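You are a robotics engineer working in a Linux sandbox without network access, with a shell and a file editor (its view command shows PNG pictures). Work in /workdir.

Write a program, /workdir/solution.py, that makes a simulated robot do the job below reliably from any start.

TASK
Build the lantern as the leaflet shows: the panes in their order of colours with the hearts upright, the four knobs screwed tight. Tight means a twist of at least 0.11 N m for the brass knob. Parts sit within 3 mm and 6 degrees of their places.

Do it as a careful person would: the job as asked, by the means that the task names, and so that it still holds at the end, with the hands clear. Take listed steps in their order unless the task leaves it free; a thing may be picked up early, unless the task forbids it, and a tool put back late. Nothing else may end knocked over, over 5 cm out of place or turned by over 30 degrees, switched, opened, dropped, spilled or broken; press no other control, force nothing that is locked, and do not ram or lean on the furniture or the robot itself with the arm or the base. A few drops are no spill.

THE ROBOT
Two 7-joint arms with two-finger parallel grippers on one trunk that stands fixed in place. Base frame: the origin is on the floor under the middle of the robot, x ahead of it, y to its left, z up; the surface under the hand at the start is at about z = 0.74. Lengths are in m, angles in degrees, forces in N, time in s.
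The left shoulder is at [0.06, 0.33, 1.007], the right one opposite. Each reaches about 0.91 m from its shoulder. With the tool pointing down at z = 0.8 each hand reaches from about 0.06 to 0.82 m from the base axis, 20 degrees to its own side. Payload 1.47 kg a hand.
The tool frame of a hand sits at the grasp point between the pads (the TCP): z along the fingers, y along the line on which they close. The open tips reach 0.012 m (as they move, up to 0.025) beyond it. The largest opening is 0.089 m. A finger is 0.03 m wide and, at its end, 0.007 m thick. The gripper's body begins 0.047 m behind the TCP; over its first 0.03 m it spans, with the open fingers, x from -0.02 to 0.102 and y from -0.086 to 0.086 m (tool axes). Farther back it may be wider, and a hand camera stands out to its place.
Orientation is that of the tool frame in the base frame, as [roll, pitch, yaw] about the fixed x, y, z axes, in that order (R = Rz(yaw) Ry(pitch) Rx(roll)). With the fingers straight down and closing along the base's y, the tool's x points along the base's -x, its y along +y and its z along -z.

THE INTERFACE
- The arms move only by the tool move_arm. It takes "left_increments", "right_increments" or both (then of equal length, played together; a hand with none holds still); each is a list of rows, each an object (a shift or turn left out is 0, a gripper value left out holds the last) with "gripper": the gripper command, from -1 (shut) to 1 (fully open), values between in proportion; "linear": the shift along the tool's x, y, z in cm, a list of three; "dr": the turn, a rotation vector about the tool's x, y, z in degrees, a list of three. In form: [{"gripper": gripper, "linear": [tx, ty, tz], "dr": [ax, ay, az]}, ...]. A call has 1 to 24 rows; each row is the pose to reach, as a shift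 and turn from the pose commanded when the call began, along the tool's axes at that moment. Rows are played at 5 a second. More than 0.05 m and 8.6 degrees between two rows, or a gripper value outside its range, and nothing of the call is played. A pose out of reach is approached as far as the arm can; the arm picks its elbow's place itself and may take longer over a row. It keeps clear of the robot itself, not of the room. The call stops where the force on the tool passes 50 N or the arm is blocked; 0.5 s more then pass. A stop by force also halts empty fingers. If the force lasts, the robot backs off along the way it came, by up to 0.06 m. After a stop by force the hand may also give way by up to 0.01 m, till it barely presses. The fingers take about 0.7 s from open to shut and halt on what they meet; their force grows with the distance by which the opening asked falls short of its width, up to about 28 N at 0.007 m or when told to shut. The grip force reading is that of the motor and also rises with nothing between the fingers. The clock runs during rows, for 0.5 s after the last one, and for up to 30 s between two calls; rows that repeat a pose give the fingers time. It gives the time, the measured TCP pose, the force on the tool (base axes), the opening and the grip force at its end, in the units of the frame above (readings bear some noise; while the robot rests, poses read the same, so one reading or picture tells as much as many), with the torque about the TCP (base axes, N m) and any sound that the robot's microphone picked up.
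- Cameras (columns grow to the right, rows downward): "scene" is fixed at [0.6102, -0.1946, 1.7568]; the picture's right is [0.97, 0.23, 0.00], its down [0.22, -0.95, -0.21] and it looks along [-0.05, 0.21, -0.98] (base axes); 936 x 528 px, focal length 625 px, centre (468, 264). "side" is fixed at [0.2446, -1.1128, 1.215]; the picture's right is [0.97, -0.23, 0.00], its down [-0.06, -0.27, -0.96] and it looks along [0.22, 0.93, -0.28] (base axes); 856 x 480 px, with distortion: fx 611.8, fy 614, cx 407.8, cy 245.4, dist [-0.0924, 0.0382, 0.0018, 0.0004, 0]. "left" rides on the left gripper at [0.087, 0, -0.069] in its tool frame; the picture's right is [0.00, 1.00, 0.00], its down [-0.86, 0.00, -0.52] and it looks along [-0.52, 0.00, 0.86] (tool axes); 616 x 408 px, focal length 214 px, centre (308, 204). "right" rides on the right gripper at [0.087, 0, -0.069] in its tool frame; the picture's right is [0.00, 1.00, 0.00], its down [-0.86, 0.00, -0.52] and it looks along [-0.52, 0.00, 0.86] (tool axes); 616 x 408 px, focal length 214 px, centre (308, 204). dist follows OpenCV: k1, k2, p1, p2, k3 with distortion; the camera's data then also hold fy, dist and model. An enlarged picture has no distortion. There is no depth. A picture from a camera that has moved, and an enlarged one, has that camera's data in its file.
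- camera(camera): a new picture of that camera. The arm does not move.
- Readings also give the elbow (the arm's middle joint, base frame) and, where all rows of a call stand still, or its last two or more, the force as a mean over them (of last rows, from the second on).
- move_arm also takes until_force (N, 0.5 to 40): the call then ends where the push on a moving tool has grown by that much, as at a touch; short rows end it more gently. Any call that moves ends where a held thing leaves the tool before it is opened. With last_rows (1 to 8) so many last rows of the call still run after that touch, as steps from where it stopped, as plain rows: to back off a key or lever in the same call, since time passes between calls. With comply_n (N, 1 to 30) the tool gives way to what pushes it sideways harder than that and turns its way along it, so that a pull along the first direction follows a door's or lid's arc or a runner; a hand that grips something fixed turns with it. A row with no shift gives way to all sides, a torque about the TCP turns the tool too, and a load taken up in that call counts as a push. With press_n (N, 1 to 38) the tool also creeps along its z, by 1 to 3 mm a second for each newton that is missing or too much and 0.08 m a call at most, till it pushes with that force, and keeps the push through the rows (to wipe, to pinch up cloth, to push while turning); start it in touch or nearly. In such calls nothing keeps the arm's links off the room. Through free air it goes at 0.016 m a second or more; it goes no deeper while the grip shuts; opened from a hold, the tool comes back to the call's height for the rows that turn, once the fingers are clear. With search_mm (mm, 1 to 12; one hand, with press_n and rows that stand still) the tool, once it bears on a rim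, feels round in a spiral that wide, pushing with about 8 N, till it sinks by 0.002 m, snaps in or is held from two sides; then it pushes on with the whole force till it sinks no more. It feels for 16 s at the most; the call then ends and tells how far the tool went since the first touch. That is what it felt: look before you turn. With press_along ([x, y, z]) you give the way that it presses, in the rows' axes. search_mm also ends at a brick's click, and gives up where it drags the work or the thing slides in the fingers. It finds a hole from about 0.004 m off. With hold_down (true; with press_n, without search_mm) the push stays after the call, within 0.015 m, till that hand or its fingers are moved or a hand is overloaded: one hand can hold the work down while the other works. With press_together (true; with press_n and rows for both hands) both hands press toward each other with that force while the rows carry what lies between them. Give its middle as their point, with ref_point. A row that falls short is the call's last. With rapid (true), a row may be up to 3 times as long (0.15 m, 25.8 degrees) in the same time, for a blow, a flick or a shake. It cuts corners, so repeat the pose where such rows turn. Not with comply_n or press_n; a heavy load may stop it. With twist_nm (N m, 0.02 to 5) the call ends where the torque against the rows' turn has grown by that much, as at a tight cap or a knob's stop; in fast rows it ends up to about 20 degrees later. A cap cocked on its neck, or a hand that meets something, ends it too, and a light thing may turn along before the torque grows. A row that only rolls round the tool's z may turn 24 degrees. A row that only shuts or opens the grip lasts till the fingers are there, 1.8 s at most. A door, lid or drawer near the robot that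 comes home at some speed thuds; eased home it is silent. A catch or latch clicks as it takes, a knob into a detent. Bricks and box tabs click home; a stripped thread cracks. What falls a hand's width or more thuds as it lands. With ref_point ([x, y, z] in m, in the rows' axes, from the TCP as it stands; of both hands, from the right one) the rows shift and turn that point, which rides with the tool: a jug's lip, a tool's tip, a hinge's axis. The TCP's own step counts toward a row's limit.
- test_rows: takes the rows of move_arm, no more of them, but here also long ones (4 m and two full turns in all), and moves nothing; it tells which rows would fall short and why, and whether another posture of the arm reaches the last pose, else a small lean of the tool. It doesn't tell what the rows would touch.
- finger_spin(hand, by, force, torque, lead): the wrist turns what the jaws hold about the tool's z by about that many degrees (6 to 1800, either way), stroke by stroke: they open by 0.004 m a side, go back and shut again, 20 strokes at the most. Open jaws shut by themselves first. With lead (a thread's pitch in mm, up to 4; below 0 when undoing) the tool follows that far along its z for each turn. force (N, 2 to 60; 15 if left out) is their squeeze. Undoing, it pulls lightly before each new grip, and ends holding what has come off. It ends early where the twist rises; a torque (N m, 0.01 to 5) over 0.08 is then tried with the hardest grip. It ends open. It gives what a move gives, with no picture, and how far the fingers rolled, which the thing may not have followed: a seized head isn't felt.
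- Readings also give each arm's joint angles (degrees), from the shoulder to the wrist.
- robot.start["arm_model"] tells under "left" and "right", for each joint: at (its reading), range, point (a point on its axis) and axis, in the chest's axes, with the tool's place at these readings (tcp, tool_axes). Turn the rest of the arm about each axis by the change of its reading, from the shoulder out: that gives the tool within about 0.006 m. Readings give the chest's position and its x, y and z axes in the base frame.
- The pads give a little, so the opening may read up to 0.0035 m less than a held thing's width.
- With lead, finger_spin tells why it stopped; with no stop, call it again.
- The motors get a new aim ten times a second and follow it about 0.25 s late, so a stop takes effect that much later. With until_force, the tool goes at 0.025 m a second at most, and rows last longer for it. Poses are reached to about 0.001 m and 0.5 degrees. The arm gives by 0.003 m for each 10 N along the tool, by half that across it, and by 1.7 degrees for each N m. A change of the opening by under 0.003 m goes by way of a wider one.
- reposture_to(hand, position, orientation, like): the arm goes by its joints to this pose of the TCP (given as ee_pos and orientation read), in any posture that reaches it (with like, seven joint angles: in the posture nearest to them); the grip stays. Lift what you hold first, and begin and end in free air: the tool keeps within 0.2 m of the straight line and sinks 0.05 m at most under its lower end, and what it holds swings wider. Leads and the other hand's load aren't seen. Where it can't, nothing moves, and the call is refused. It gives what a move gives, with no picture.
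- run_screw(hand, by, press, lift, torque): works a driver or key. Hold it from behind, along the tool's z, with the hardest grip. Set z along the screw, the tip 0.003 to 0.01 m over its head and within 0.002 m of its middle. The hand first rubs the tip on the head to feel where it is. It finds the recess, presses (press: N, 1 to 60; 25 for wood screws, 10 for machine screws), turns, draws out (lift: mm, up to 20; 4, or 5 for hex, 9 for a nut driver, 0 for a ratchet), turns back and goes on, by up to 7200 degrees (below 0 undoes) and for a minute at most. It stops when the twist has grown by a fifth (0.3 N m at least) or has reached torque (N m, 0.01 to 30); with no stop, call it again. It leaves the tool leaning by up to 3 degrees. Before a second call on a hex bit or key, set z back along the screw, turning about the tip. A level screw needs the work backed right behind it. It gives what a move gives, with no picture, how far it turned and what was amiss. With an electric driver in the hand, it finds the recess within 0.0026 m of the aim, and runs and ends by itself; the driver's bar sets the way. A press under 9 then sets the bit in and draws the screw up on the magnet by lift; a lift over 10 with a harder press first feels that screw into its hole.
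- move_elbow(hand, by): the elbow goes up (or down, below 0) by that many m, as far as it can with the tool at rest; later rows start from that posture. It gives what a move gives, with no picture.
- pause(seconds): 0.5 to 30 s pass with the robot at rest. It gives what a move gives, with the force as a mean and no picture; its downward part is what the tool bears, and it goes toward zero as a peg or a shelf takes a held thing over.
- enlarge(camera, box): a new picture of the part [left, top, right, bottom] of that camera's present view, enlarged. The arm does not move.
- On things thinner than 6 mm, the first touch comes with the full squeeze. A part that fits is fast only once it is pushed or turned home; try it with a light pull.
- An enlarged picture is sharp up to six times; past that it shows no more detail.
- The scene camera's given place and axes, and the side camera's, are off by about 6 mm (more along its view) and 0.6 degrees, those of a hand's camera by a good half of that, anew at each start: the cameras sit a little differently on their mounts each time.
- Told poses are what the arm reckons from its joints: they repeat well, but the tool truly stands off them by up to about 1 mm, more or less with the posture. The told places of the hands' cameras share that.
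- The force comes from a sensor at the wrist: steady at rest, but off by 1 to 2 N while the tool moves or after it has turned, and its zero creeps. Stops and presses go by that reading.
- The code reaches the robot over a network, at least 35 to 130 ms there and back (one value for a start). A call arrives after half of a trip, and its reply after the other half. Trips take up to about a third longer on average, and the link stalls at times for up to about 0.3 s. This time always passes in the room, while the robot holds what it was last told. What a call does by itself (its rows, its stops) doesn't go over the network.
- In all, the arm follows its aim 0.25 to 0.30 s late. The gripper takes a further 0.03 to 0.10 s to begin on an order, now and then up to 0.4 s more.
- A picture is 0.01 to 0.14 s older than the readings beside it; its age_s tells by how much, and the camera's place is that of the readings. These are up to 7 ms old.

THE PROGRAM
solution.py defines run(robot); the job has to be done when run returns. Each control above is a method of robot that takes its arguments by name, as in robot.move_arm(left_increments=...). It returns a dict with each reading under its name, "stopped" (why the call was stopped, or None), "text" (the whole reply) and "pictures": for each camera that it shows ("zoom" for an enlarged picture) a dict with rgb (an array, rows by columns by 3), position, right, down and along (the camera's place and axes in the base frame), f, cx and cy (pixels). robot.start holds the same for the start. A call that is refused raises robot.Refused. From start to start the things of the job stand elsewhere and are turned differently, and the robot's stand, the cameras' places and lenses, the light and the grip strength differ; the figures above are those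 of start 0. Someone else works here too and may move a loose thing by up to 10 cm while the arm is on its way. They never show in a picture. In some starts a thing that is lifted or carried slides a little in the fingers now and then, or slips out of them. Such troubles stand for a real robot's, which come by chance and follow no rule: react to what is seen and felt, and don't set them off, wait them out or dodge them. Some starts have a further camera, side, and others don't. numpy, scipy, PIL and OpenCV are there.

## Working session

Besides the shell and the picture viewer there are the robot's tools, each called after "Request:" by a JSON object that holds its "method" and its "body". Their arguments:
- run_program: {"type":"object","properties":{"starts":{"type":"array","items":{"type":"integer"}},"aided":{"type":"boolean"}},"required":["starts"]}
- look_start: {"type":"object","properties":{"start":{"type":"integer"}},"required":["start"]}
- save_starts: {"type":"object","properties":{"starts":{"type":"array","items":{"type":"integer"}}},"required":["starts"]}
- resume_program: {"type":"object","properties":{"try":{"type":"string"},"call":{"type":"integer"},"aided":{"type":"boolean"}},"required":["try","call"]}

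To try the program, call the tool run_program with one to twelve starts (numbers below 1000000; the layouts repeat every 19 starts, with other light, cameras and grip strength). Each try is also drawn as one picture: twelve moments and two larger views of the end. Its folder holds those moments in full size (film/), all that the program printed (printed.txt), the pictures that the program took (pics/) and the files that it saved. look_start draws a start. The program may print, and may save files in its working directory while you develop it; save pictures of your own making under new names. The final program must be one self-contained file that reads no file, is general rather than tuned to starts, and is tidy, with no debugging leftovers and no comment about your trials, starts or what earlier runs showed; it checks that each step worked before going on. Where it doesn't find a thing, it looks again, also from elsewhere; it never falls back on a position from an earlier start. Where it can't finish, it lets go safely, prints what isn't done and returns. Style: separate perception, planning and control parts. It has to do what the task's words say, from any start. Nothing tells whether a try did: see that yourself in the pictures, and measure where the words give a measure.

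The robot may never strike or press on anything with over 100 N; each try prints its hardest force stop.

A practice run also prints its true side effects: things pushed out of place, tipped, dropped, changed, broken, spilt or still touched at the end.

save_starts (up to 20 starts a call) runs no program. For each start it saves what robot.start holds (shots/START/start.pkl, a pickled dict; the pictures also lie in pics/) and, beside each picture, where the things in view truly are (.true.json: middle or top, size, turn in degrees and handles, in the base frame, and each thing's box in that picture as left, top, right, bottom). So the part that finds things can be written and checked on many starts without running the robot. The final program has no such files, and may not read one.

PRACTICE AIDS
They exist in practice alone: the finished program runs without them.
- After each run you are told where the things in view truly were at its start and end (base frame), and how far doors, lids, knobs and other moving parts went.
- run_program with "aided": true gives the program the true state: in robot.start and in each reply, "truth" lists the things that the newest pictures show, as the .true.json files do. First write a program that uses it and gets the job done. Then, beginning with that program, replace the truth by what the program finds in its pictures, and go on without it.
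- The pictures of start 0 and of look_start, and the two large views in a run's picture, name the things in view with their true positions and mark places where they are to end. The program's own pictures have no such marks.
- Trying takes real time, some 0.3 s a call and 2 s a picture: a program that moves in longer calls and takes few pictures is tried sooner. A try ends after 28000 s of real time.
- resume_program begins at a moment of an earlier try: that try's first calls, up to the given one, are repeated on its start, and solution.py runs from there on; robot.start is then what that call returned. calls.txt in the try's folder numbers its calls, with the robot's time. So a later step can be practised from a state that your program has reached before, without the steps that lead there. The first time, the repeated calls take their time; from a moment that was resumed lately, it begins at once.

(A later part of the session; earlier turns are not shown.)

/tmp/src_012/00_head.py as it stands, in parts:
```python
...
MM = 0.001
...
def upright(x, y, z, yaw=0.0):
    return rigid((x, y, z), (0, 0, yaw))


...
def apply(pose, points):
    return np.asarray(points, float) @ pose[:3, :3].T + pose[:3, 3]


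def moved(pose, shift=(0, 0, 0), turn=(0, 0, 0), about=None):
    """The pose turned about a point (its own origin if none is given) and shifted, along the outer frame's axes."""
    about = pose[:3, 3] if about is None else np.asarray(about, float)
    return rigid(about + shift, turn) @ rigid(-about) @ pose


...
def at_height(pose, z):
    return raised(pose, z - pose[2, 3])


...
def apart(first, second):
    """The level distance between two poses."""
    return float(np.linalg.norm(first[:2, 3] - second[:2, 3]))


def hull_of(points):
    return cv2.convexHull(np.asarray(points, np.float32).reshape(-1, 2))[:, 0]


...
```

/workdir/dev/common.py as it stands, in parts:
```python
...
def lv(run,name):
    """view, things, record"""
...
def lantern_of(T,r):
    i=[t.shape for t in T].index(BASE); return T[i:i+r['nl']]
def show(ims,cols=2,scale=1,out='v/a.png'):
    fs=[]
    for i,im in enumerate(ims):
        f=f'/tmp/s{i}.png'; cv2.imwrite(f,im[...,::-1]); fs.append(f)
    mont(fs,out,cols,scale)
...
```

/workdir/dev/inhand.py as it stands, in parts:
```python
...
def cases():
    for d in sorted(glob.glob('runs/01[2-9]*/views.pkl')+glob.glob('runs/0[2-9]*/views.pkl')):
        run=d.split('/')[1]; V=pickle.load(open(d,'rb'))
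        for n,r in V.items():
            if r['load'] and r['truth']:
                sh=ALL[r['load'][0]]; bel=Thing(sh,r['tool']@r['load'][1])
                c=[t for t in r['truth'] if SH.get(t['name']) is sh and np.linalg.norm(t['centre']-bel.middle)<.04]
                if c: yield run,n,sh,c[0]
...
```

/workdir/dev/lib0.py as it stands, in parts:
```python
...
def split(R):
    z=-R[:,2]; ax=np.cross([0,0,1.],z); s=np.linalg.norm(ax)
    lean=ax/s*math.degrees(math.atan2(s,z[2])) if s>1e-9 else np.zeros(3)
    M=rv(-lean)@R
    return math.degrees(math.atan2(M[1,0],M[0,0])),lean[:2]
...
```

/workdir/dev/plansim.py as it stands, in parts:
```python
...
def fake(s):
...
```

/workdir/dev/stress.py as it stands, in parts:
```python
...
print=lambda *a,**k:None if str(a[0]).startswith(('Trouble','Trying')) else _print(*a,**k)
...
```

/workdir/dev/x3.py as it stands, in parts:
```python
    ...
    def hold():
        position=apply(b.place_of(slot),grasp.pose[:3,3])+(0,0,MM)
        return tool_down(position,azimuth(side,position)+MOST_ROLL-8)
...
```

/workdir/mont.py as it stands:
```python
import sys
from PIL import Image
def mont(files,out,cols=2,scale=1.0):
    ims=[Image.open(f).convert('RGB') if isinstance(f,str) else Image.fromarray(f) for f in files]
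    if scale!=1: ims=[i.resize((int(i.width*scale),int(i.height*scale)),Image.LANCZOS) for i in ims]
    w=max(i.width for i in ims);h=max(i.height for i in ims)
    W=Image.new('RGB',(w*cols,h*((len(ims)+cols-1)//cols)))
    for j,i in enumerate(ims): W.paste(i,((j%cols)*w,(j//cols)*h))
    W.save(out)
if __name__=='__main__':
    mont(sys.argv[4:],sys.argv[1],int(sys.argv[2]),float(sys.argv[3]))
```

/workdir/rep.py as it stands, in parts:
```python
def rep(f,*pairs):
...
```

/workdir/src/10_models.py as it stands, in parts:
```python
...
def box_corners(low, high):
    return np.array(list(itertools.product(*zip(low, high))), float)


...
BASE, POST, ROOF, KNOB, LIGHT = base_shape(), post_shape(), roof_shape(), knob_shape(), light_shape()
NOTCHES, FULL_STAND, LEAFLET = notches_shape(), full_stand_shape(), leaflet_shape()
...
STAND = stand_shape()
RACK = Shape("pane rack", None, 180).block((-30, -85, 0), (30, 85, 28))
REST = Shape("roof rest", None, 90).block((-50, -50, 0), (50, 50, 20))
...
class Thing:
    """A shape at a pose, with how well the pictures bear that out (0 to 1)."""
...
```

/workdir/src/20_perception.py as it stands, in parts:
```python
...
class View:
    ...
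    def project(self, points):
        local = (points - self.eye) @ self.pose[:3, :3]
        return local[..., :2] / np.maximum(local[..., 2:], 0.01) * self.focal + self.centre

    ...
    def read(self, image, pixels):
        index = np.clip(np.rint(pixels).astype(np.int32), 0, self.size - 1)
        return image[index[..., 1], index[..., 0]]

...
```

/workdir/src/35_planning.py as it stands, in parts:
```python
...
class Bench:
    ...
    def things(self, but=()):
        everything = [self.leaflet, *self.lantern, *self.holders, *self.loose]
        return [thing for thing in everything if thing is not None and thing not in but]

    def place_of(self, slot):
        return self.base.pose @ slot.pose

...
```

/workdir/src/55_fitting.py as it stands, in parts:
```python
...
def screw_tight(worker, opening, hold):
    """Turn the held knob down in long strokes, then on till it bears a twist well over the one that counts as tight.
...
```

```bash
cd /workdir; python3 - <<'P'
from rep import rep
rep('60',"screw_tight(worker, grasp.opening, hold)","screw_tight(worker, grasp.opening, hold())")
P
cat rep.py; cat dev/drops.py dev/lg.sh; cat dev/mc.py; ls runs | tail -30; df -h . | tail -1; python3 dev/drops.py 019 | cut -c1-220
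```

```text
def rep(f,*pairs):
    import glob
    f=glob.glob(f'/workdir/src/{f}*')[0] if '/' not in f else f
    s=open(f).read()
    for a,b in zip(pairs[::2],pairs[1::2]):
        if isinstance(a,tuple):
            i=s.index(a[0]); j=s.index(a[1],i+1) if a[1] else len(s); s=s[:i]+b+s[j:]
        else:
            assert s.count(a)==1,(s.count(a),a); s=s.replace(a,b)
    open(f,'w').write(s)
import pickle,sys,re,numpy as np,glob,os
N={'post':'grooved post','tea light':'battery tea light','knob':'brass knob'}
for d in sorted(glob.glob(f'/workdir/runs/{sys.argv[1]}*')):
    V=pickle.load(open(d+'/views.pkl','rb')); txt=open(d+'/log.txt').read()
    for blk in txt.split('=====')[1:]:
        if 'DROPPED' not in blk and 'slipped' not in blk and 'FAILED' not in blk: continue
        m=re.search(r'(#\d+) DROPPED (.*) \[(.*)\|',blk); ev=[]
        for l in blk.split('\n'):
            if 'TROUBLE' in l: ev.append(re.sub(r'the |(tea light|roof frame|\w+ pane|post|knob) ?|(back|front) (left|right) ','',l.split('TROUBLE ')[1])[:22])
            elif 'plan_drag' in l: ev.append('drag' if not l.endswith('None') else 'nodrag')
            elif 'set_down' in l: ev.append('set')
        print(os.path.basename(d)[-3:],blk.split('\n')[0][9:],m and (m.group(1),m.group(3)),'FAILED' if 'FAILED' in blk else 'OK','|'.join(ev)[:230])
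#!/bin/bash
# lg.sh RUN from to : compact log between call numbers
awk -v a=$2 -v b=$3 '{n=substr($2,2)+0; if(n>=a&&n<=b)print}' /workdir/runs/$1*/log.txt | sed -E 's/(lantern v[0-9]+ \[[^]]*\]).*/\1/' | cut -c1-${4:-170}
"""Monte-Carlo of rescue plans: mc.py SHAPE N"""
import sys; _a=sys.argv[1:]; __name__='x'
exec(open('/workdir/dev/plansim.py').read())
import copy
kind,N=_a[0],int(_a[1]); rng=np.random.default_rng(int(_a[2]) if _a[2:] else 0); ok=0
for n in range(N):
    s=int(rng.integers(19)); j=fake(s); b=j.bench; slide(j); j.out=[]
    ks=[i for i,st in enumerate(j.steps) if kind in st.name]; k=ks[rng.integers(len(ks))]; slot=j.steps[k]
    for st in j.steps[:k]:
        b.loose.remove(min([t for t in b.loose if t.shape is st.shape],key=lambda t:apart(t.pose,b.base.pose))); b.built[st.name]=j.expected(st)
    t=[t for t in b.loose if t.shape is slot.shape][0]; b.loose.remove(t); H=slot.shape.corners[-1,2]
    while True:
        u=rng.uniform(); p=t.pose[:2,3]*(1-u)+u*b.place_of(slot)[:2,3]+rng.normal(size=2)*.04
        q=Thing(slot.shape,upright(*p,0,rng.uniform(0,360))@rigid(turn=(90,0,0))@rigid((0,0,-H/2))@upright(0,0,0,180*rng.integers(2)),1.)
        q.pose=raised(q.pose,TABLE_Z-q.corners[:,2].min())
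        if gap_between(boxes_of([q]),boxes_of(b.things()))>1e-3 and depth_inside(b.table,q.middle)>.02 and all(depth_inside(footprint(o),q.middle)<0 for o in b.things()): break
    b.loose.append(q); t0=time.time()
    try: j.fetch(slot); ok+=1; r='ok'
    except Trouble as e: r='FAIL '+str(e)
    near=min(b.things(but=[q]),key=lambda o:gap_between(boxes_of([q]),boxes_of([o])))
    print(s,slot.name,(q.middle[:2]*1000).round(),'ax %.0f'%bearing(q.pose[:3,2]),near.shape.name,'%.0f'%(1000*gap_between(boxes_of([q]),boxes_of([near]))),' '.join(j.out),r,'%.0fs'%(time.time()-t0),flush=True)
print(ok,'of',N)
012_start112
012_start113
012_start96
012_start97
013_start106
014_start106
015_start106
016_start0
017_start114
017_start115
017_start116
017_start117
017_start118
017_start119
017_start120
017_start121
017_start126
017_start132
018_start115
018_start116
018_start119
018_start120
019_start200
019_start201
019_start202
019_start203
019_start204
019_start205
019_start206
019_start207
/dev/vda        252G  5.8G   76G   8% /
200 back right post ('#65', '569.5 25.9 988.4') FAILED slipped out of fingers|doesn't sit in its pla|is not where it was se|nodrag|there is no way to mov|nodrag|there is no way to mov|nodrag|there is no way to mov
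200 roof frame None FAILED lantern is not where i|doesn't sit in its pla|is not where it was se|is not where it was se|is not where it was se|is not where it was se
200 back left knob None FAILED lantern is not where i|set|lantern is not where i|set|lantern is not where i|set|lantern is not where i|set|lantern is not where i|set
201 front left post ('#136', '533.4 56.2 963.6') OK slipped out of fingers
201 blue pane ('#179', '623.2 4.7 948.8') FAILED right hand was stopped|sticks on its way down|sticks on its way down|doesn't fit as it is h|set|nodrag|there is no way to mov|has moved|has moved|has moved
201 back right knob ('#528', '570.2 -276.5 900.4') OK slipped out of fingers
201 front right knob ('#580', '617.0 -145.2 953.8') OK slipped out of fingers
201 front left knob None FAILED there is no way to mov|there is no way to mov|there is no way to mov|there is no way to mov|there is no way to mov
202 front right post ('#142', '572.5 287.2 988.4') OK slipped out of fingers|drag|set
202 tea light ('#243', '527.6 112.4 797.4') OK left hand was stopped:
202 blue pane ('#263', '570.4 117.8 952.7') FAILED slipped out of fingers|doesn't sit in its pla|there is no way to mov|nodrag|there is no way to mov|there is no way to mov|there is no way to mov
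202 yellow pane None FAILED sticks on its way down|sticks on its way down|sticks on its way down|doesn't fit as it is h|set|nodrag|there is no way to mov|nodrag|there is no way to mov|nodrag|there is no way to mov|nodrag
202 red pane None FAILED there is no way to mov|there is no way to mov|there is no way to mov|there is no way to mov|there is no way to mov
202 front right knob ('#700', '490.6 61.3 952.4') OK slipped out of fingers|doesn't sit in its pla|drag|is not where it was se
202 front left knob None FAILED there is no way to mov|there is no way to mov|there is no way to mov|there is no way to mov|there is no way to mov
203 front right post ('#88', '483.3 14.0 964.9') FAILED slipped out of fingers|doesn't sit in its pla|nodrag|there is no way to mov|nodrag|there is no way to mov|nodrag|there is no way to mov|nodrag|there is no way to mo
203 tea light ('#486', '540.4 45.4 808.5') FAILED set|set|set|set|set|set|set|no hand can bring to i|set|set|set|set|set|set|set|no hand can bring to i|left hand was stopped:|left hand was stopped:|doesn't go in|doesn't 
203 blue pane ('#668', '582.2 28.8 949.0') OK right hand was stopped|right hand was stopped|pane's first corner do|doesn't fit as it is h|set|is not where it was se|is not where it was se|is not where it was se
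203 roof frame None FAILED left hand was stopped:|lantern is not where i|lantern is not where i|doesn't sit in its pla|is not where it was se|nodrag|there is no way to mov|nodrag|there is no way to mov|nodrag|there is no
203 back left knob ('#992', '591.5 82.6 922.8') FAILED left hand was stopped:|nothing bears |nothing bears |nothing bears |nothing bears |nothing bears 
204 front left post ('#116', '513.9 78.4 962.4') OK slipped out of fingers
204 yellow pane ('#192', '556.3 -36.7 987.9') FAILED slipped out of fingers|doesn't sit in its pla|fingers shut to 0 mm i|nodrag|there is no way to mov|nodrag|there is no way to mov|nodrag|there is no way to mov
204 back left knob ('#361', '591.3 56.1 930.6') OK slipped out of fingers|doesn't sit in its pla|nodrag|there is no way to mov
204 front right knob ('#467', '519.3 -10.0 954.3') OK slipped out of fingers|doesn't sit in its pla|is not where it was se|set
204 front left knob None FAILED there is no way to mov|there is no way to mov|nodrag|there is no way to mov|there is no way to mov|nodrag|there is no way to mov
205 back left post ('#81', '608.8 115.1 988.2') FAILED slipped out of fingers|drag|nodrag|there is no way to mov|nodrag|there is no way to mov|nodrag|there is no way to mov|nodrag|there is no way to mov
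205 roof frame None FAILED nothing bears |nothing bears |nothing bears |doesn't fit as it is h|slipped out of fingers|nothing bears |nothing bears |nothing bears |doesn't fit as it is h|set|nothing bears |nothing bears |
205 back left knob ('#439', '536.7 40.2 930.6') FAILED slipped out of fingers|nodrag|there is no way to mov|nodrag|there is no way to mov|nodrag|there is no way to mov|nodrag|there is no way to mov
206 front right post ('#82', '609.3 135.8 988.2') FAILED slipped out of fingers|nodrag|there is no way to mov|nodrag|there is no way to mov|nodrag|there is no way to mov|nodrag|there is no way to mov
206 roof frame None FAILED slipped out of fingers|can't be taken as plan|can't be taken as plan|can't be taken as plan|can't be taken as plan
206 back right knob None FAILED has moved|is not where it was se|nodrag|there is no way to mov|is not where it was se|is not where it was se
207 front right post ('#94', '501.9 -117.7 979.9') OK slipped out of fingers
207 green pane ('#172', '561.8 -204.2 962.3') OK slipped out of fingers
207 roof frame ('#274', '470.2 0.8 926.8') FAILED slipped out of fingers|nodrag|there is no way to mov|nodrag|there is no way to mov|nodrag|there is no way to mov|nodrag|there is no way to mov
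207 back left knob ('#370', '443.2 -254.3 921.4') OK slipped out of fingers
207 front left knob ('#475', '490.6 -281.7 953.9') FAILED slipped out of fingers|is not where it was se|is not where it was se|is not where it was se|is not where it was se
```

```bash
cd /workdir; cat dev/plansim.py; for r in 200 203 205 206; do echo == $r; grep -E "pin_down|plan_drag|DROPPED" runs/019_start$r/log.txt | head -7 | cut -c1-230; done; echo; grep -E "pin_down.*roof|plan_drag roof|refind.*roof" runs/019_start20[67]/log.txt | cut -c1-200 | head
```

```text
exec(open('/workdir/dev/common.py').read())
LF=pickle.load(open('dev/tables.pkl','rb'))
class FH:
    roll=0
def full_bench(s):
    b=truth_bench(s); b.leaflet=Thing(LEAFLET,LF[s]); P=pickle.load(open(f'shots/{s}/start.pkl','rb'))['pictures']['scene']
    for t in b.loose: t.support=1.
    b.table=table_outline(View(P,told_pose(P))); return b
def fake(s):
    w=Worker.__new__(Worker); w.bench=b=full_bench(s); w.hands={k:FH() for k in SIDES}; w.side='left'; w.load=w.helper=None
    j=Job.__new__(Job); j.worker=w; j.bench=b; j.steps=leaflet_steps(); j.out=[]; j.tight=set()
    def take(thing,plan):
        t=plan(thing); w.side=t.side; b.loose.remove(thing); w.sh=thing.shape
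        j.out.append('%s%s%.0f%s'%(thing.shape.name[0],t.side[0].upper(),t.cost,'/%.0f>%.0f'%(180-tilt_of(t.pick),180-tilt_of(t.place)) if min(tilt_of(t.pick),tilt_of(t.place))<178 else '')); return t
    def set_down(pose):
        t=Thing(w.sh,pose,1.)
        if t.shape is POST and tilt_of(pose)>90: t=t.flipped()
        j.out.append('>%.0f'%tilt_of(t.pose))
        if t.shape in (KNOB,LIGHT) and tilt_of(pose)<50: t.pose=upright(*pose[:2,3],TABLE_Z)
        b.loose.append(t); return t
    def drag_out(t):
        d=plan_drag(b,t)
        if d is None: raise Trouble('no way')
        sh=(d.place-d.pick)[:3,3]; t.pose=moved(t.pose,sh); j.out.append('drag%s/%.0f'%((sh[:2]*1000).round(),180-tilt_of(d.pick)))
    w.drag_out=drag_out; w.take=take; w.set_down=set_down; return j
def slide(j):
    b,w=j.bench,j.worker; p0=b.base.pose
    for _ in range(4):
        sl=plan_base_slide(b)
        if not sl.in_the_way: break
        th=sl.in_the_way[0]; w.put_aside(th,'left' if th.shape is LIGHT else 'right',[sl.swept])
    tr=plan_transfer(b,b.base,like_poses(BASE,b.base.pose),.1,w.readiness)
    j.out.append('slide%s %s %.0f'%((sl.goal-p0)[:2,3]*1000,tr and tr.side,yaw_of(sl.goal)-yaw_of(p0))); b.base=Thing(BASE,sl.goal)
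if __name__=='__main__':
  for s in map(int,sys.argv[1:]) if sys.argv[1:] else range(19):
    j=fake(s); b=j.bench; w=j.worker; t0=time.time()
    try:
        slide(j)
        for st in j.steps:
            if st.shape is ROOF:
                for p in [t for t in b.lantern if t.shape is POST]:
                    sd=w.side_for(b.base); q=plan_squaring(b,sd,p); j.out.append('sq%.0f'%awkwardness(sd,q,5*MM,boxes_of(b.things(but=[p])),.04))
            j.fetch(st); b.built[st.name]=j.expected(st)
        for side,helper,sg in (('left','right',1),('right','left',-1)):
            K=[j.expected(o) for o in j.steps if o.shape is KNOB and o.pose[1,3]*sg>0]
            p=plan_steadying(b,helper,K)
            turning=[part for k in K for yaw in range(0,360,30) for part in hand_at(tool_down(apply(k.pose,(0,0,.03)),yaw),.04)]
            j.out.append('st[room %.0f/%.0f reach %.0f lean %.0f yaw %.0f roll %.0f|work %.0f %.0f]'%(1000*room_for_hand(p,0,boxes_of(turning)),1000*room_for_hand(p,0,boxes_of(b.things(but=[x for x in b.lantern if x.shape is not KNOB]))),1000*reach_margin(helper,p),180-tilt_of(p),yaw_of(p),wrist_roll(helper,p),
               1000*min(reach_margin(side,tool_down(apply(k.pose,(0,0,.03)),0)) for k in K),1000*gap_between(boxes_of(turning),boxes_of([b.leaflet]))))
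    except Trouble as e: j.out.append('FAIL '+str(e))
    print(s,' '.join(j.out),'%.0fs'%(time.time()-t0),flush=True)
== 200
 169 #65 DROPPED post [569.5 25.9 988.4|0.2 0.0 -179.4]
 235 #93 pin_down v019 v020 post [566.4 -90.9 749.3|81.9 -34.4 155.4] 0.00 -> post [565.8 -91.2 746.6|-81.6 35.2 162.6] 0.77 tilt 89
 251 #97 pin_down v021 v022 post [569.8 -87.7 763.2|-48.7 24.6 159.8] 0.00 -> post [565.8 -92.5 750.1|-82.6 35.1 -22.5] 0.99 tilt 90
 318 #117 pin_down v024 v025 post [566.4 -90.9 749.6|81.8 -34.4 155.4] 0.00 -> post [604.8 -0.2 749.9|82.8 -35.1 -23.2] 0.63 tilt 90
 347 #126 pin_down v026 v027 post [576.5 238.4 746.1|-0.4 -0.1 -3.5] 0.00 -> post [577.6 235.4 752.3|-0.1 -0.0 -93.1] 0.97 tilt 0
 347 #126 plan_drag post [604.8 -0.2 749.9|82.8 -35.1 -23.2] 0.63 None
 412 #146 pin_down v029 v030 post [605.2 2.5 744.6|-80.1 34.3 -22.0] 0.00 -> post [565.8 -92.1 749.6|-82.5 35.1 -23.2] 0.99 tilt 90
== 203
 220 #88 DROPPED post [483.3 14.0 964.9|-0.5 -0.1 74.1]
 281 #115 pin_down v024 v025 post [615.8 45.7 758.9|-22.3 -81.1 -101.8] 0.00 -> post [616.6 43.7 772.2|-24.4 -84.0 168.0] 0.92 tilt 87
 281 #115 plan_drag post [616.6 43.7 772.2|-24.4 -84.0 168.0] 0.92 None
 351 #135 pin_down v027 v028 post [615.8 45.7 759.4|-22.3 -81.1 -101.8] 0.00 -> post [616.5 43.8 772.5|-24.4 -84.0 -11.9] 0.39 tilt 87
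 351 #135 plan_drag post [616.5 43.8 772.5|-24.4 -84.0 -11.9] 0.39 None
 417 #155 pin_down v030 v031 post [615.8 45.9 758.0|-22.3 -81.0 -101.7] 0.00 -> post [616.7 43.9 773.3|-24.4 -83.6 168.5] 0.90 tilt 87
 417 #155 plan_drag post [616.7 43.9 773.3|-24.4 -83.6 168.5] 0.90 None
== 205
 195 #81 DROPPED post [608.8 115.1 988.2|-0.0 0.0 -70.1]
 246 #102 pin_down v018 v019 post [623.4 169.8 748.6|78.2 39.6 27.9] 0.00 -> post [622.7 168.9 749.4|79.5 42.1 117.4] 0.96 tilt 90
 266 #106 pin_down v020 v021 post [573.2 224.8 747.0|-0.0 -0.1 -1.1] 0.00 -> post [571.3 223.2 752.0|0.0 -0.1 178.1] 0.95 tilt 0
 285 #110 pin_down v022 v023 post [515.4 287.6 744.2|-0.2 0.0 178.1] 0.00 -> post [512.9 285.0 751.9|0.0 0.0 -91.6] 0.97 tilt 0
 308 #114 pin_down v024 v025 post [513.8 227.2 743.7|-0.2 0.0 177.4] 0.00 -> post [511.2 225.0 751.9|0.0 -0.0 -1.5] 0.93 tilt 0
 308 #114 plan_drag post [622.7 168.9 749.4|79.5 42.1 117.4] 0.96 ('left', '[646.1 124.7 783.7|0.0 -0.0 180.0]', array([-26.,  15.,   0.]))
 358 #124 pin_down v026 v027 post [596.7 183.9 749.4|79.5 42.1 117.4] 0.00 -> post [644.6 94.9 750.2|-79.4 -42.0 -152.0] 0.96 tilt 90
== 206
 209 #82 DROPPED post [609.3 135.8 988.2|-0.0 0.1 -85.1]
 261 #101 pin_down v021 v022 post [622.6 99.9 751.1|-0.0 0.1 87.6] 0.00 -> post [622.2 100.1 752.2|0.1 -0.0 177.8] 0.97 tilt 0
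 280 #105 pin_down v023 v024 post [659.1 201.5 763.2|21.8 79.8 71.8] 0.00 -> post [658.8 197.5 747.7|21.8 82.5 58.5] 0.96 tilt 85
 280 #105 plan_drag post [658.8 197.5 747.7|21.8 82.5 58.5] 0.96 None
 343 #123 pin_down v026 v027 post [756.0 174.4 764.4|21.9 80.0 -108.1] 0.00 -> post [658.0 198.5 750.4|22.7 83.4 57.6] 0.99 tilt 86
 363 #127 pin_down v028 v029 post [622.6 99.9 751.1|-0.0 0.1 87.5] 0.00 -> post [622.3 100.3 752.2|0.1 -0.1 177.8] 0.97 tilt 0
 363 #127 plan_drag post [658.0 198.5 750.4|22.7 83.4 57.6] 0.99 None

runs/019_start206/log.txt: 666 #224 refind v048 roof frame [485.4 293.1 759.6|-0.0 -0.1 17.3] 0.98 [-0.6 -0.3 -0.4]
runs/019_start206/log.txt: 713 #252 pin_down v051 v052 roof frame [556.9 168.0 760.0|-0.0 0.0 86.7] 0.96 -> roof frame [556.8 166.6 750.7|-4.8 -5.4 87.0] 0.97 tilt 7
runs/019_start206/log.txt: 765 #270 pin_down v054 v055 roof frame [556.9 168.0 760.0|-0.0 0.0 86.7] 0.97 -> roof frame [557.0 166.7 750.9|-4.7 -5.3 -93.0] 0.97 tilt 7
runs/019_start206/log.txt: 808 #288 pin_down v057 v058 roof frame [556.9 168.0 760.0|-0.0 0.0 86.7] 0.96 -> roof frame [556.8 166.5 750.8|-4.7 -5.4 -93.0] 0.97 tilt 7
runs/019_start206/log.txt: 849 #306 pin_down v060 v061 roof frame [557.0 168.0 760.0|-0.0 0.0 86.7] 0.96 -> roof frame [556.9 166.9 750.8|-4.7 -5.3 87.0] 0.98 tilt 7
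runs/019_start207/log.txt: 563 #267 refind v051 roof frame [517.3 293.6 759.5|-0.1 -0.1 9.0] 0.98 [-0.2 -0.3 -0.5]
runs/019_start207/log.txt: 630 #296 pin_down v054 v055 roof frame [461.5 93.2 743.2|-0.8 -6.0 56.9] 0.00 -> roof frame [461.1 92.4 745.8|0.0 -5.2 -122.8] 0.93 tilt 5
runs/019_start207/log.txt: 630 #296 plan_drag roof frame [461.1 92.4 745.8|0.0 -5.2 -122.8] 0.93 None
runs/019_start207/log.txt: 703 #317 pin_down v057 v058 roof frame [461.7 93.4 742.3|-0.7 -6.4 -123.2] 0.00 -> roof frame [460.9 92.8 745.7|-0.1 -5.2 -122.8] 0.95 tilt 5
runs/019_start207/log.txt: 703 #317 plan_drag roof frame [460.9 92.8 745.7|-0.1 -5.2 -122.8] 0.95 None
```

```bash
cd /workdir; cat > dev/cases.py <<'P'
import sys; __name__='x'
exec(open('/workdir/dev/plansim.py').read())
def pose6(s):
    a,b=s.strip('[]').split('|'); p=np.array(a.split(),float)*MM; lx,ly,yaw=map(float,b.split())
    return moved(upright(*p,yaw),turn=(lx,ly,0))
def case(run,n,shape,pose):
    """a faked job as it was at that view, with the fallen thing at the pose"""
    v,T,r=lv(run,n); j=fake(0); b=j.bench; b.table=r['table']; b.leaflet=T[0]; Ln=lantern_of(T,r); b.base=Ln[0]
    b.built={min((s for s in j.steps if s.shape is t.shape),key=lambda s:apart(b.place_of(s),t.pose)).name:t for t in Ln[1:]}
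    b.holders=[t for t in T if t.shape in(STAND,RACK,REST)]; b.loose=[t for t in T[1:] if t not in Ln and t not in b.holders]
    q=Thing(shape,pose6(pose) if isinstance(pose,str) else pose,1.)
    b.loose=[t for t in b.loose if t.shape is not shape or np.linalg.norm(t.middle-q.middle)>.03]+[q]
    for t in b.loose:
        t.support=1.
        if t.shape is POST and t.stands: t.pose=at_height(t.pose,.752)
    return j,q
def plot(b,extra=(),k=1200):
    im=np.full((int(.5*k),int(1.*k),3),255,np.uint8); px=lambda p:np.int32(np.round(np.stack([(.55-p[...,1])*k,(.9-p[...,0])*k],-1)))
    cv2.polylines(im,[px(b.table)],True,(150,150,150))
    for t in [*b.things(),*extra]:
        for box in t.shape.bulk:
            c=apply(t.pose,box_corners(*box)); h=c[:,2].max()-.74
            col=(255,0,0) if t in extra else (0,160,0) if not t.stands and t.shape is not LEAFLET else (0,0,0) if h>.06 else (100,100,255)
            cv2.polylines(im,[px(hull_of(c[:,:2]))],True,col,1,cv2.LINE_AA)
    return im
CASES={'p200':('019_start200',22,POST,'[565.8 -92.5 750.1|-82.6 35.1 -22.5]'),'p203':('019_start203',25,POST,'[616.6 43.7 772.2|-24.4 -84.0 168.0]'),
 'p205':('019_start205',25,POST,'[622.7 168.9 749.4|79.5 42.1 117.4]'),'p206':('019_start206',24,POST,'[658.0 198.5 750.4|22.7 83.4 57.6]'),
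 'r206':('019_start206',52,ROOF,'[556.8 166.6 750.7|-4.8 -5.4 87.0]'),'r207':('019_start207',55,ROOF,'[461.1 92.4 745.8|0.0 -5.2 -122.8]')}
P
python3 - <<'P'
exec(open('/workdir/dev/cases.py').read())
show([plot(case(*c)[0].bench)[:,150:1050] for c in CASES.values()],2,.8)
P
```

```text
(no output)
```

View /workdir/v/a.png

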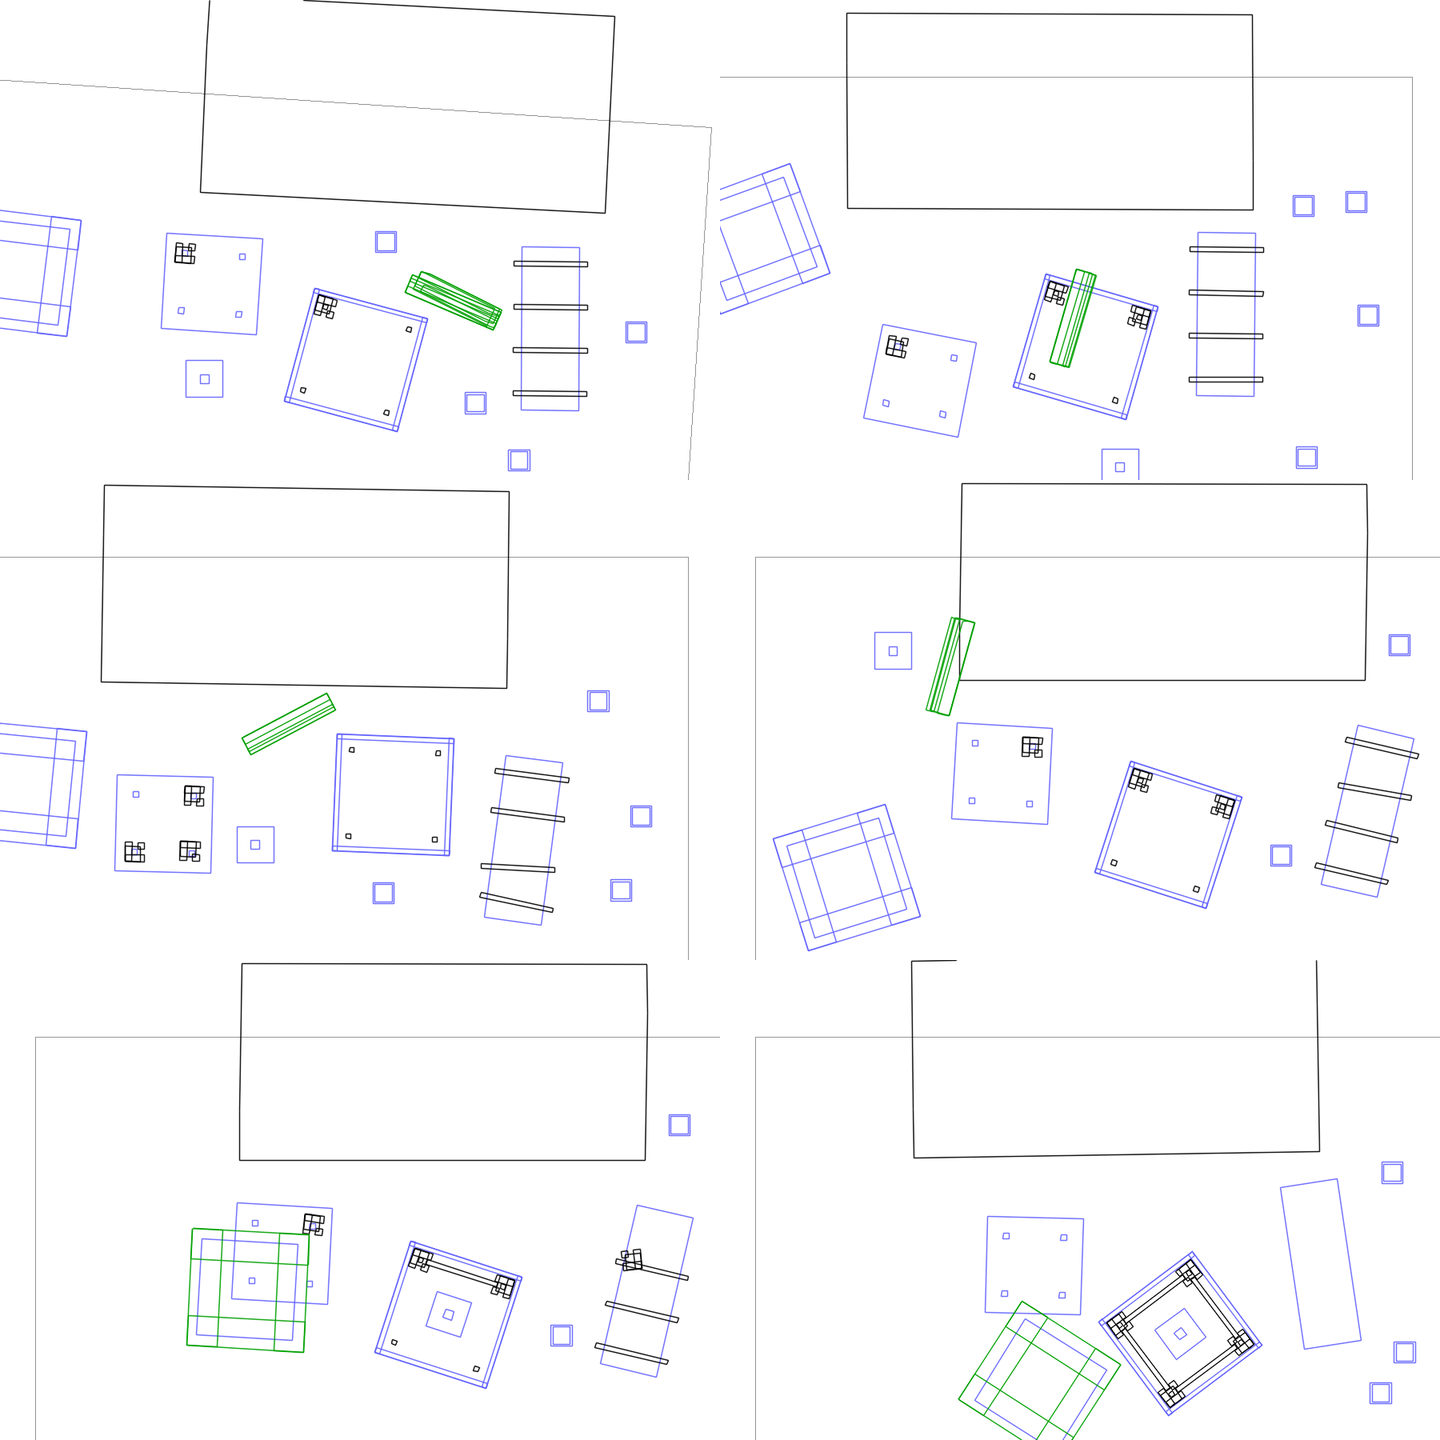

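```bash
cd /workdir; grep -E "pin_down.*tea" runs/019_start203/log.txt | head -5 | cut -c1-200; grep -E "(pin_down|seek).*knob" runs/019_start207/log.txt | tail -6 | cut -c1-200;  grep -E "(pin_down|seek|refind).*knob|seek False" runs/019_start206/log.txt | tail -14 | cut -c1-220; grep -E "(pin_down|seek).*knob" runs/019_start201/log.txt | tail -3 | cut -c1-200; python3 - <<'P'
exec(open('/workdir/dev/common.py').read())
v,T,r=lv('019_start207',90)
print([t for t in r['truth'] if 'knob' in t['name']][:1])
P
```

```text
 567 #201 pin_down v038 v039 tea light [500.0 370.0 740.0|-0.0 0.0 85.2] 0.00 -> tea light [499.7 370.6 740.4|-0.6 -0.4 4.5] 0.99 tilt 1
 609 #220 pin_down v043 v044 tea light [500.0 370.0 740.0|-0.0 0.0 105.2] 0.00 -> tea light [499.7 370.2 739.8|-1.0 -0.9 3.6] 0.97 tilt 1
 653 #241 pin_down v048 v049 tea light [500.0 370.0 740.0|-0.0 0.0 85.2] 0.00 -> tea light [499.1 370.3 740.2|-0.8 -0.5 -154.3] 0.99 tilt 1
 698 #262 pin_down v053 v054 tea light [500.0 370.0 740.0|-0.0 0.0 105.2] 0.00 -> tea light [499.4 370.4 739.8|-0.5 -0.4 2.4] 1.00 tilt 1
 740 #281 pin_down v058 v059 tea light [500.0 370.0 740.0|-0.0 0.0 105.2] 0.00 -> tea light [500.0 370.7 740.5|-1.0 -0.9 3.4] 0.98 tilt 1
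1096 #512 seek True v085 knob [820.4 56.9 776.4|11.9 -35.2 117.2] 0.00
1115 #518 pin_down v086 v087 knob [820.4 56.9 776.4|11.9 -35.2 117.2] 0.00 -> None None
1134 #537 seek True v089 knob [461.6 -252.8 753.5|-23.7 -7.5 -160.2] 0.00
1150 #546 pin_down v090 v091 knob [461.6 -252.8 753.5|-23.7 -7.5 -160.2] 0.00 -> None None
1193 #574 seek True v095 knob [550.0 -81.8 780.4|-20.4 41.4 -61.1] 0.00
1202 #578 pin_down v096 v097 knob [550.0 -81.8 780.4|-20.4 41.4 -61.1] 0.00 -> None None
 881 #315 refind v062 knob [515.0 -359.6 739.9|0.1 -0.0 -0.0] 0.94 [ 2.3 -0.1 -0.1]
 932 #340 refind v066 knob [752.5 -340.8 739.8|0.2 -0.1 -0.0] 0.96 [ 2.6  0.5 -0.2]
 950 #348 pin_down v068 v069 knob [752.5 -340.8 739.8|0.2 -0.1 -0.0] 0.00 -> None None
 958 #360 seek True v070 knob [728.4 -282.4 740.0|-0.0 0.0 0.0] 0.95 knob [509.3 -159.5 740.0|-0.0 0.0 0.0] 0.92 knob [488.2 -228.4 761.5|48.9 -72.7 123.6] 0.00
 978 #366 pin_down v071 v072 knob [488.2 -228.4 761.5|48.9 -72.7 123.6] 0.00 -> knob [504.4 -210.5 783.3|-66.8 19.6 -19.2] 0.59 tilt 110
 992 #378 seek True v073 knob [728.4 -282.5 740.0|-0.0 0.0 0.0] 0.94 knob [509.4 -159.5 740.0|-0.0 0.0 0.0] 0.90 knob [496.5 -227.6 760.8|-81.7 32.5 158.3] 0.00
1012 #384 pin_down v074 v075 knob [496.5 -227.6 760.8|-81.7 32.5 158.3] 0.00 -> None None
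1023 #396 seek False v076 knob [728.4 -282.4 740.0|-0.0 0.0 0.0] 0.95 knob [509.3 -159.5 740.0|-0.0 0.0 0.0] 0.92
1040 #400 seek True v077 knob [728.4 -282.4 740.0|-0.0 0.0 0.0] 0.95 knob [509.3 -159.5 740.0|-0.0 0.0 0.0] 0.92 knob [489.2 -244.3 775.2|42.5 -14.0 160.6] 0.00
1055 #409 pin_down v078 v079 knob [489.2 -244.3 775.2|42.5 -14.0 160.6] 0.00 -> None None
1392 #638 seek True v121 knob [682.0 -163.1 740.0|-0.0 0.0 0.0] 0.85
1392 #647 seek True v122 knob [682.0 -163.1 740.0|-0.0 0.0 0.0] 0.91
1392 #656 seek True v123 knob [682.0 -163.2 740.0|-0.0 0.0 0.0] 0.86
[{'name': 'brass knob', 'centre': [0.575, -0.065, 0.883], 'size': [0.022, 0.022, 0.026], 'yaw': 113.0, 'tilt': 0, 'foot_top_z': [0.87, 0.896]}]
```

```bash
cd /workdir; grep -E "pin_down.*tea|tea light" runs/019_start203/log.txt | tail -12 | cut -c1-200; dev/lg.sh 019_start206 336 350; python3 - <<'P'
exec(open('/workdir/dev/common.py').read())
for run,ns in (('019_start206',(66,67,68,70)),('019_start207',(89,90))):
  for n in ns:
    v,T,r=lv(run,n)
    print(n,[(t['centre'],t['tilt']) for t in r['truth'] if 'knob' in t['name']])
v,T,r=lv('019_start206',70); print(r['table'],v.size,v.project(np.array([.847,-.361,.75])))
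P
```

```text
1201 #526 TROUBLE the tea light doesn't fit as it is held
1249 #548 TROUBLE the tea light slipped out of the fingers
1258 #562 seek True v115 tea light [516.3 362.6 786.2|-39.8 29.4 -40.0] 0.00
1288 #568 pin_down v116 v117 tea light [516.3 362.6 786.2|-39.8 29.4 -40.0] 0.00 -> tea light [507.6 365.3 749.8|11.0 -0.1 3.7] 0.65 tilt 11
1307 #574 took left tea light [507.9 364.4 749.6|11.1 -0.0 3.7] 0.00 cost 1.1 w 40.4 j3 1
1355 #605 pin_down v127 v128 tea light [500.0 390.0 740.0|0.0 -0.0 7.8] 0.00 -> tea light [503.1 382.6 750.4|-3.0 -8.1 -61.7] 0.59 tilt 9
1373 #611 took left tea light [504.0 382.2 750.4|-3.0 -8.1 -61.8] 0.00 cost 1.1 w 39.2 j3 0
1395 #623 pin_down v131 v132 tea light [510.0 350.0 740.0|-0.0 -0.0 -57.5] 0.00 -> tea light [489.7 356.1 751.4|7.1 17.4 -3.6] 0.57 tilt 19
1417 #631 took left tea light [490.3 357.6 751.4|7.0 17.4 -3.6] 0.00 cost 1.2 w 38.8 j3 0
1444 #646 pin_down v136 v137 tea light [500.0 350.0 740.0|-0.0 -0.0 2.6] 0.00 -> None None
1444 #646 TROUBLE the tea light is not where it was seen
1444 #646 FAILED tea light 
 927 #338 lantern v065 [0.23 2.57 0.70|0.08 0.12 -1.70]
 927 #338 sits True v065 [-0.5  0.3 -0.2] 0.95
 927 #338 ===== install back right knob
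 932 #340 refind v066 knob [752.5 -340.8 739.8|0.2 -0.1 -0.0] 0.96 [ 2.6  0.5 -0.2]
 937 #342 TROUBLE the knob has moved
 950 #348 pin_down v068 v069 knob [752.5 -340.8 739.8|0.2 -0.1 -0.0] 0.00 -> None None
 950 #348 TROUBLE the knob is not where it was seen
66 [([0.752, -0.341, 0.753], 0), ([0.73, -0.282, 0.753], 0), ([0.51, -0.16, 0.753], 0), ([0.59, -0.012, 0.883], 0)]
67 [([0.847, -0.361, 0.753], 0), ([0.73, -0.282, 0.753], 0), ([0.51, -0.16, 0.753], 0), ([0.59, -0.012, 0.883], 0)]
68 [([0.847, -0.361, 0.753], 0), ([0.73, -0.282, 0.753], 0), ([0.51, -0.16, 0.753], 0), ([0.59, -0.012, 0.883], 0)]
70 [([0.847, -0.361, 0.753], 0), ([0.73, -0.282, 0.753], 0), ([0.51, -0.16, 0.753], 0), ([0.59, -0.012, 0.883], 0)]
89 [([0.575, -0.065, 0.883], 0), ([0.456, -0.268, 0.753], 180), ([0.503, -0.118, 0.883], 0), ([0.521, 0.008, 0.883], 0)]
90 [([0.575, -0.065, 0.883], 0), ([0.456, -0.268, 0.753], 180), ([0.503, -0.118, 0.883], 0), ([0.521, 0.008, 0.883], 0)]
[[ 0.4  -0.39]
 [ 0.82 -0.39]
 [ 0.82  0.39]
 [ 0.4   0.39]] [1182 1546] [222.07 261.31]
```

```bash
cd /workdir; python3 - <<'P'
exec(open('/workdir/dev/common.py').read())
v,T,r=lv('019_start206',70); im=v.rgb.copy()
cv2.polylines(im,[np.int32(v.project(np.c_[r['table'],np.full(4,.74)]))],True,(255,0,0),2)
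ims=[cv2.resize(im,None,fx=.55,fy=.55)]
for n in (131,132): ims.append(lv('019_start203',n)[0].rgb)
ims.append(lv('019_start207',90)[0].rgb)
print([i.shape for i in ims])
show(ims,2,.7)
P
```

```text
[(850, 650, 3), (408, 616, 3), (408, 616, 3), (408, 616, 3)]
```

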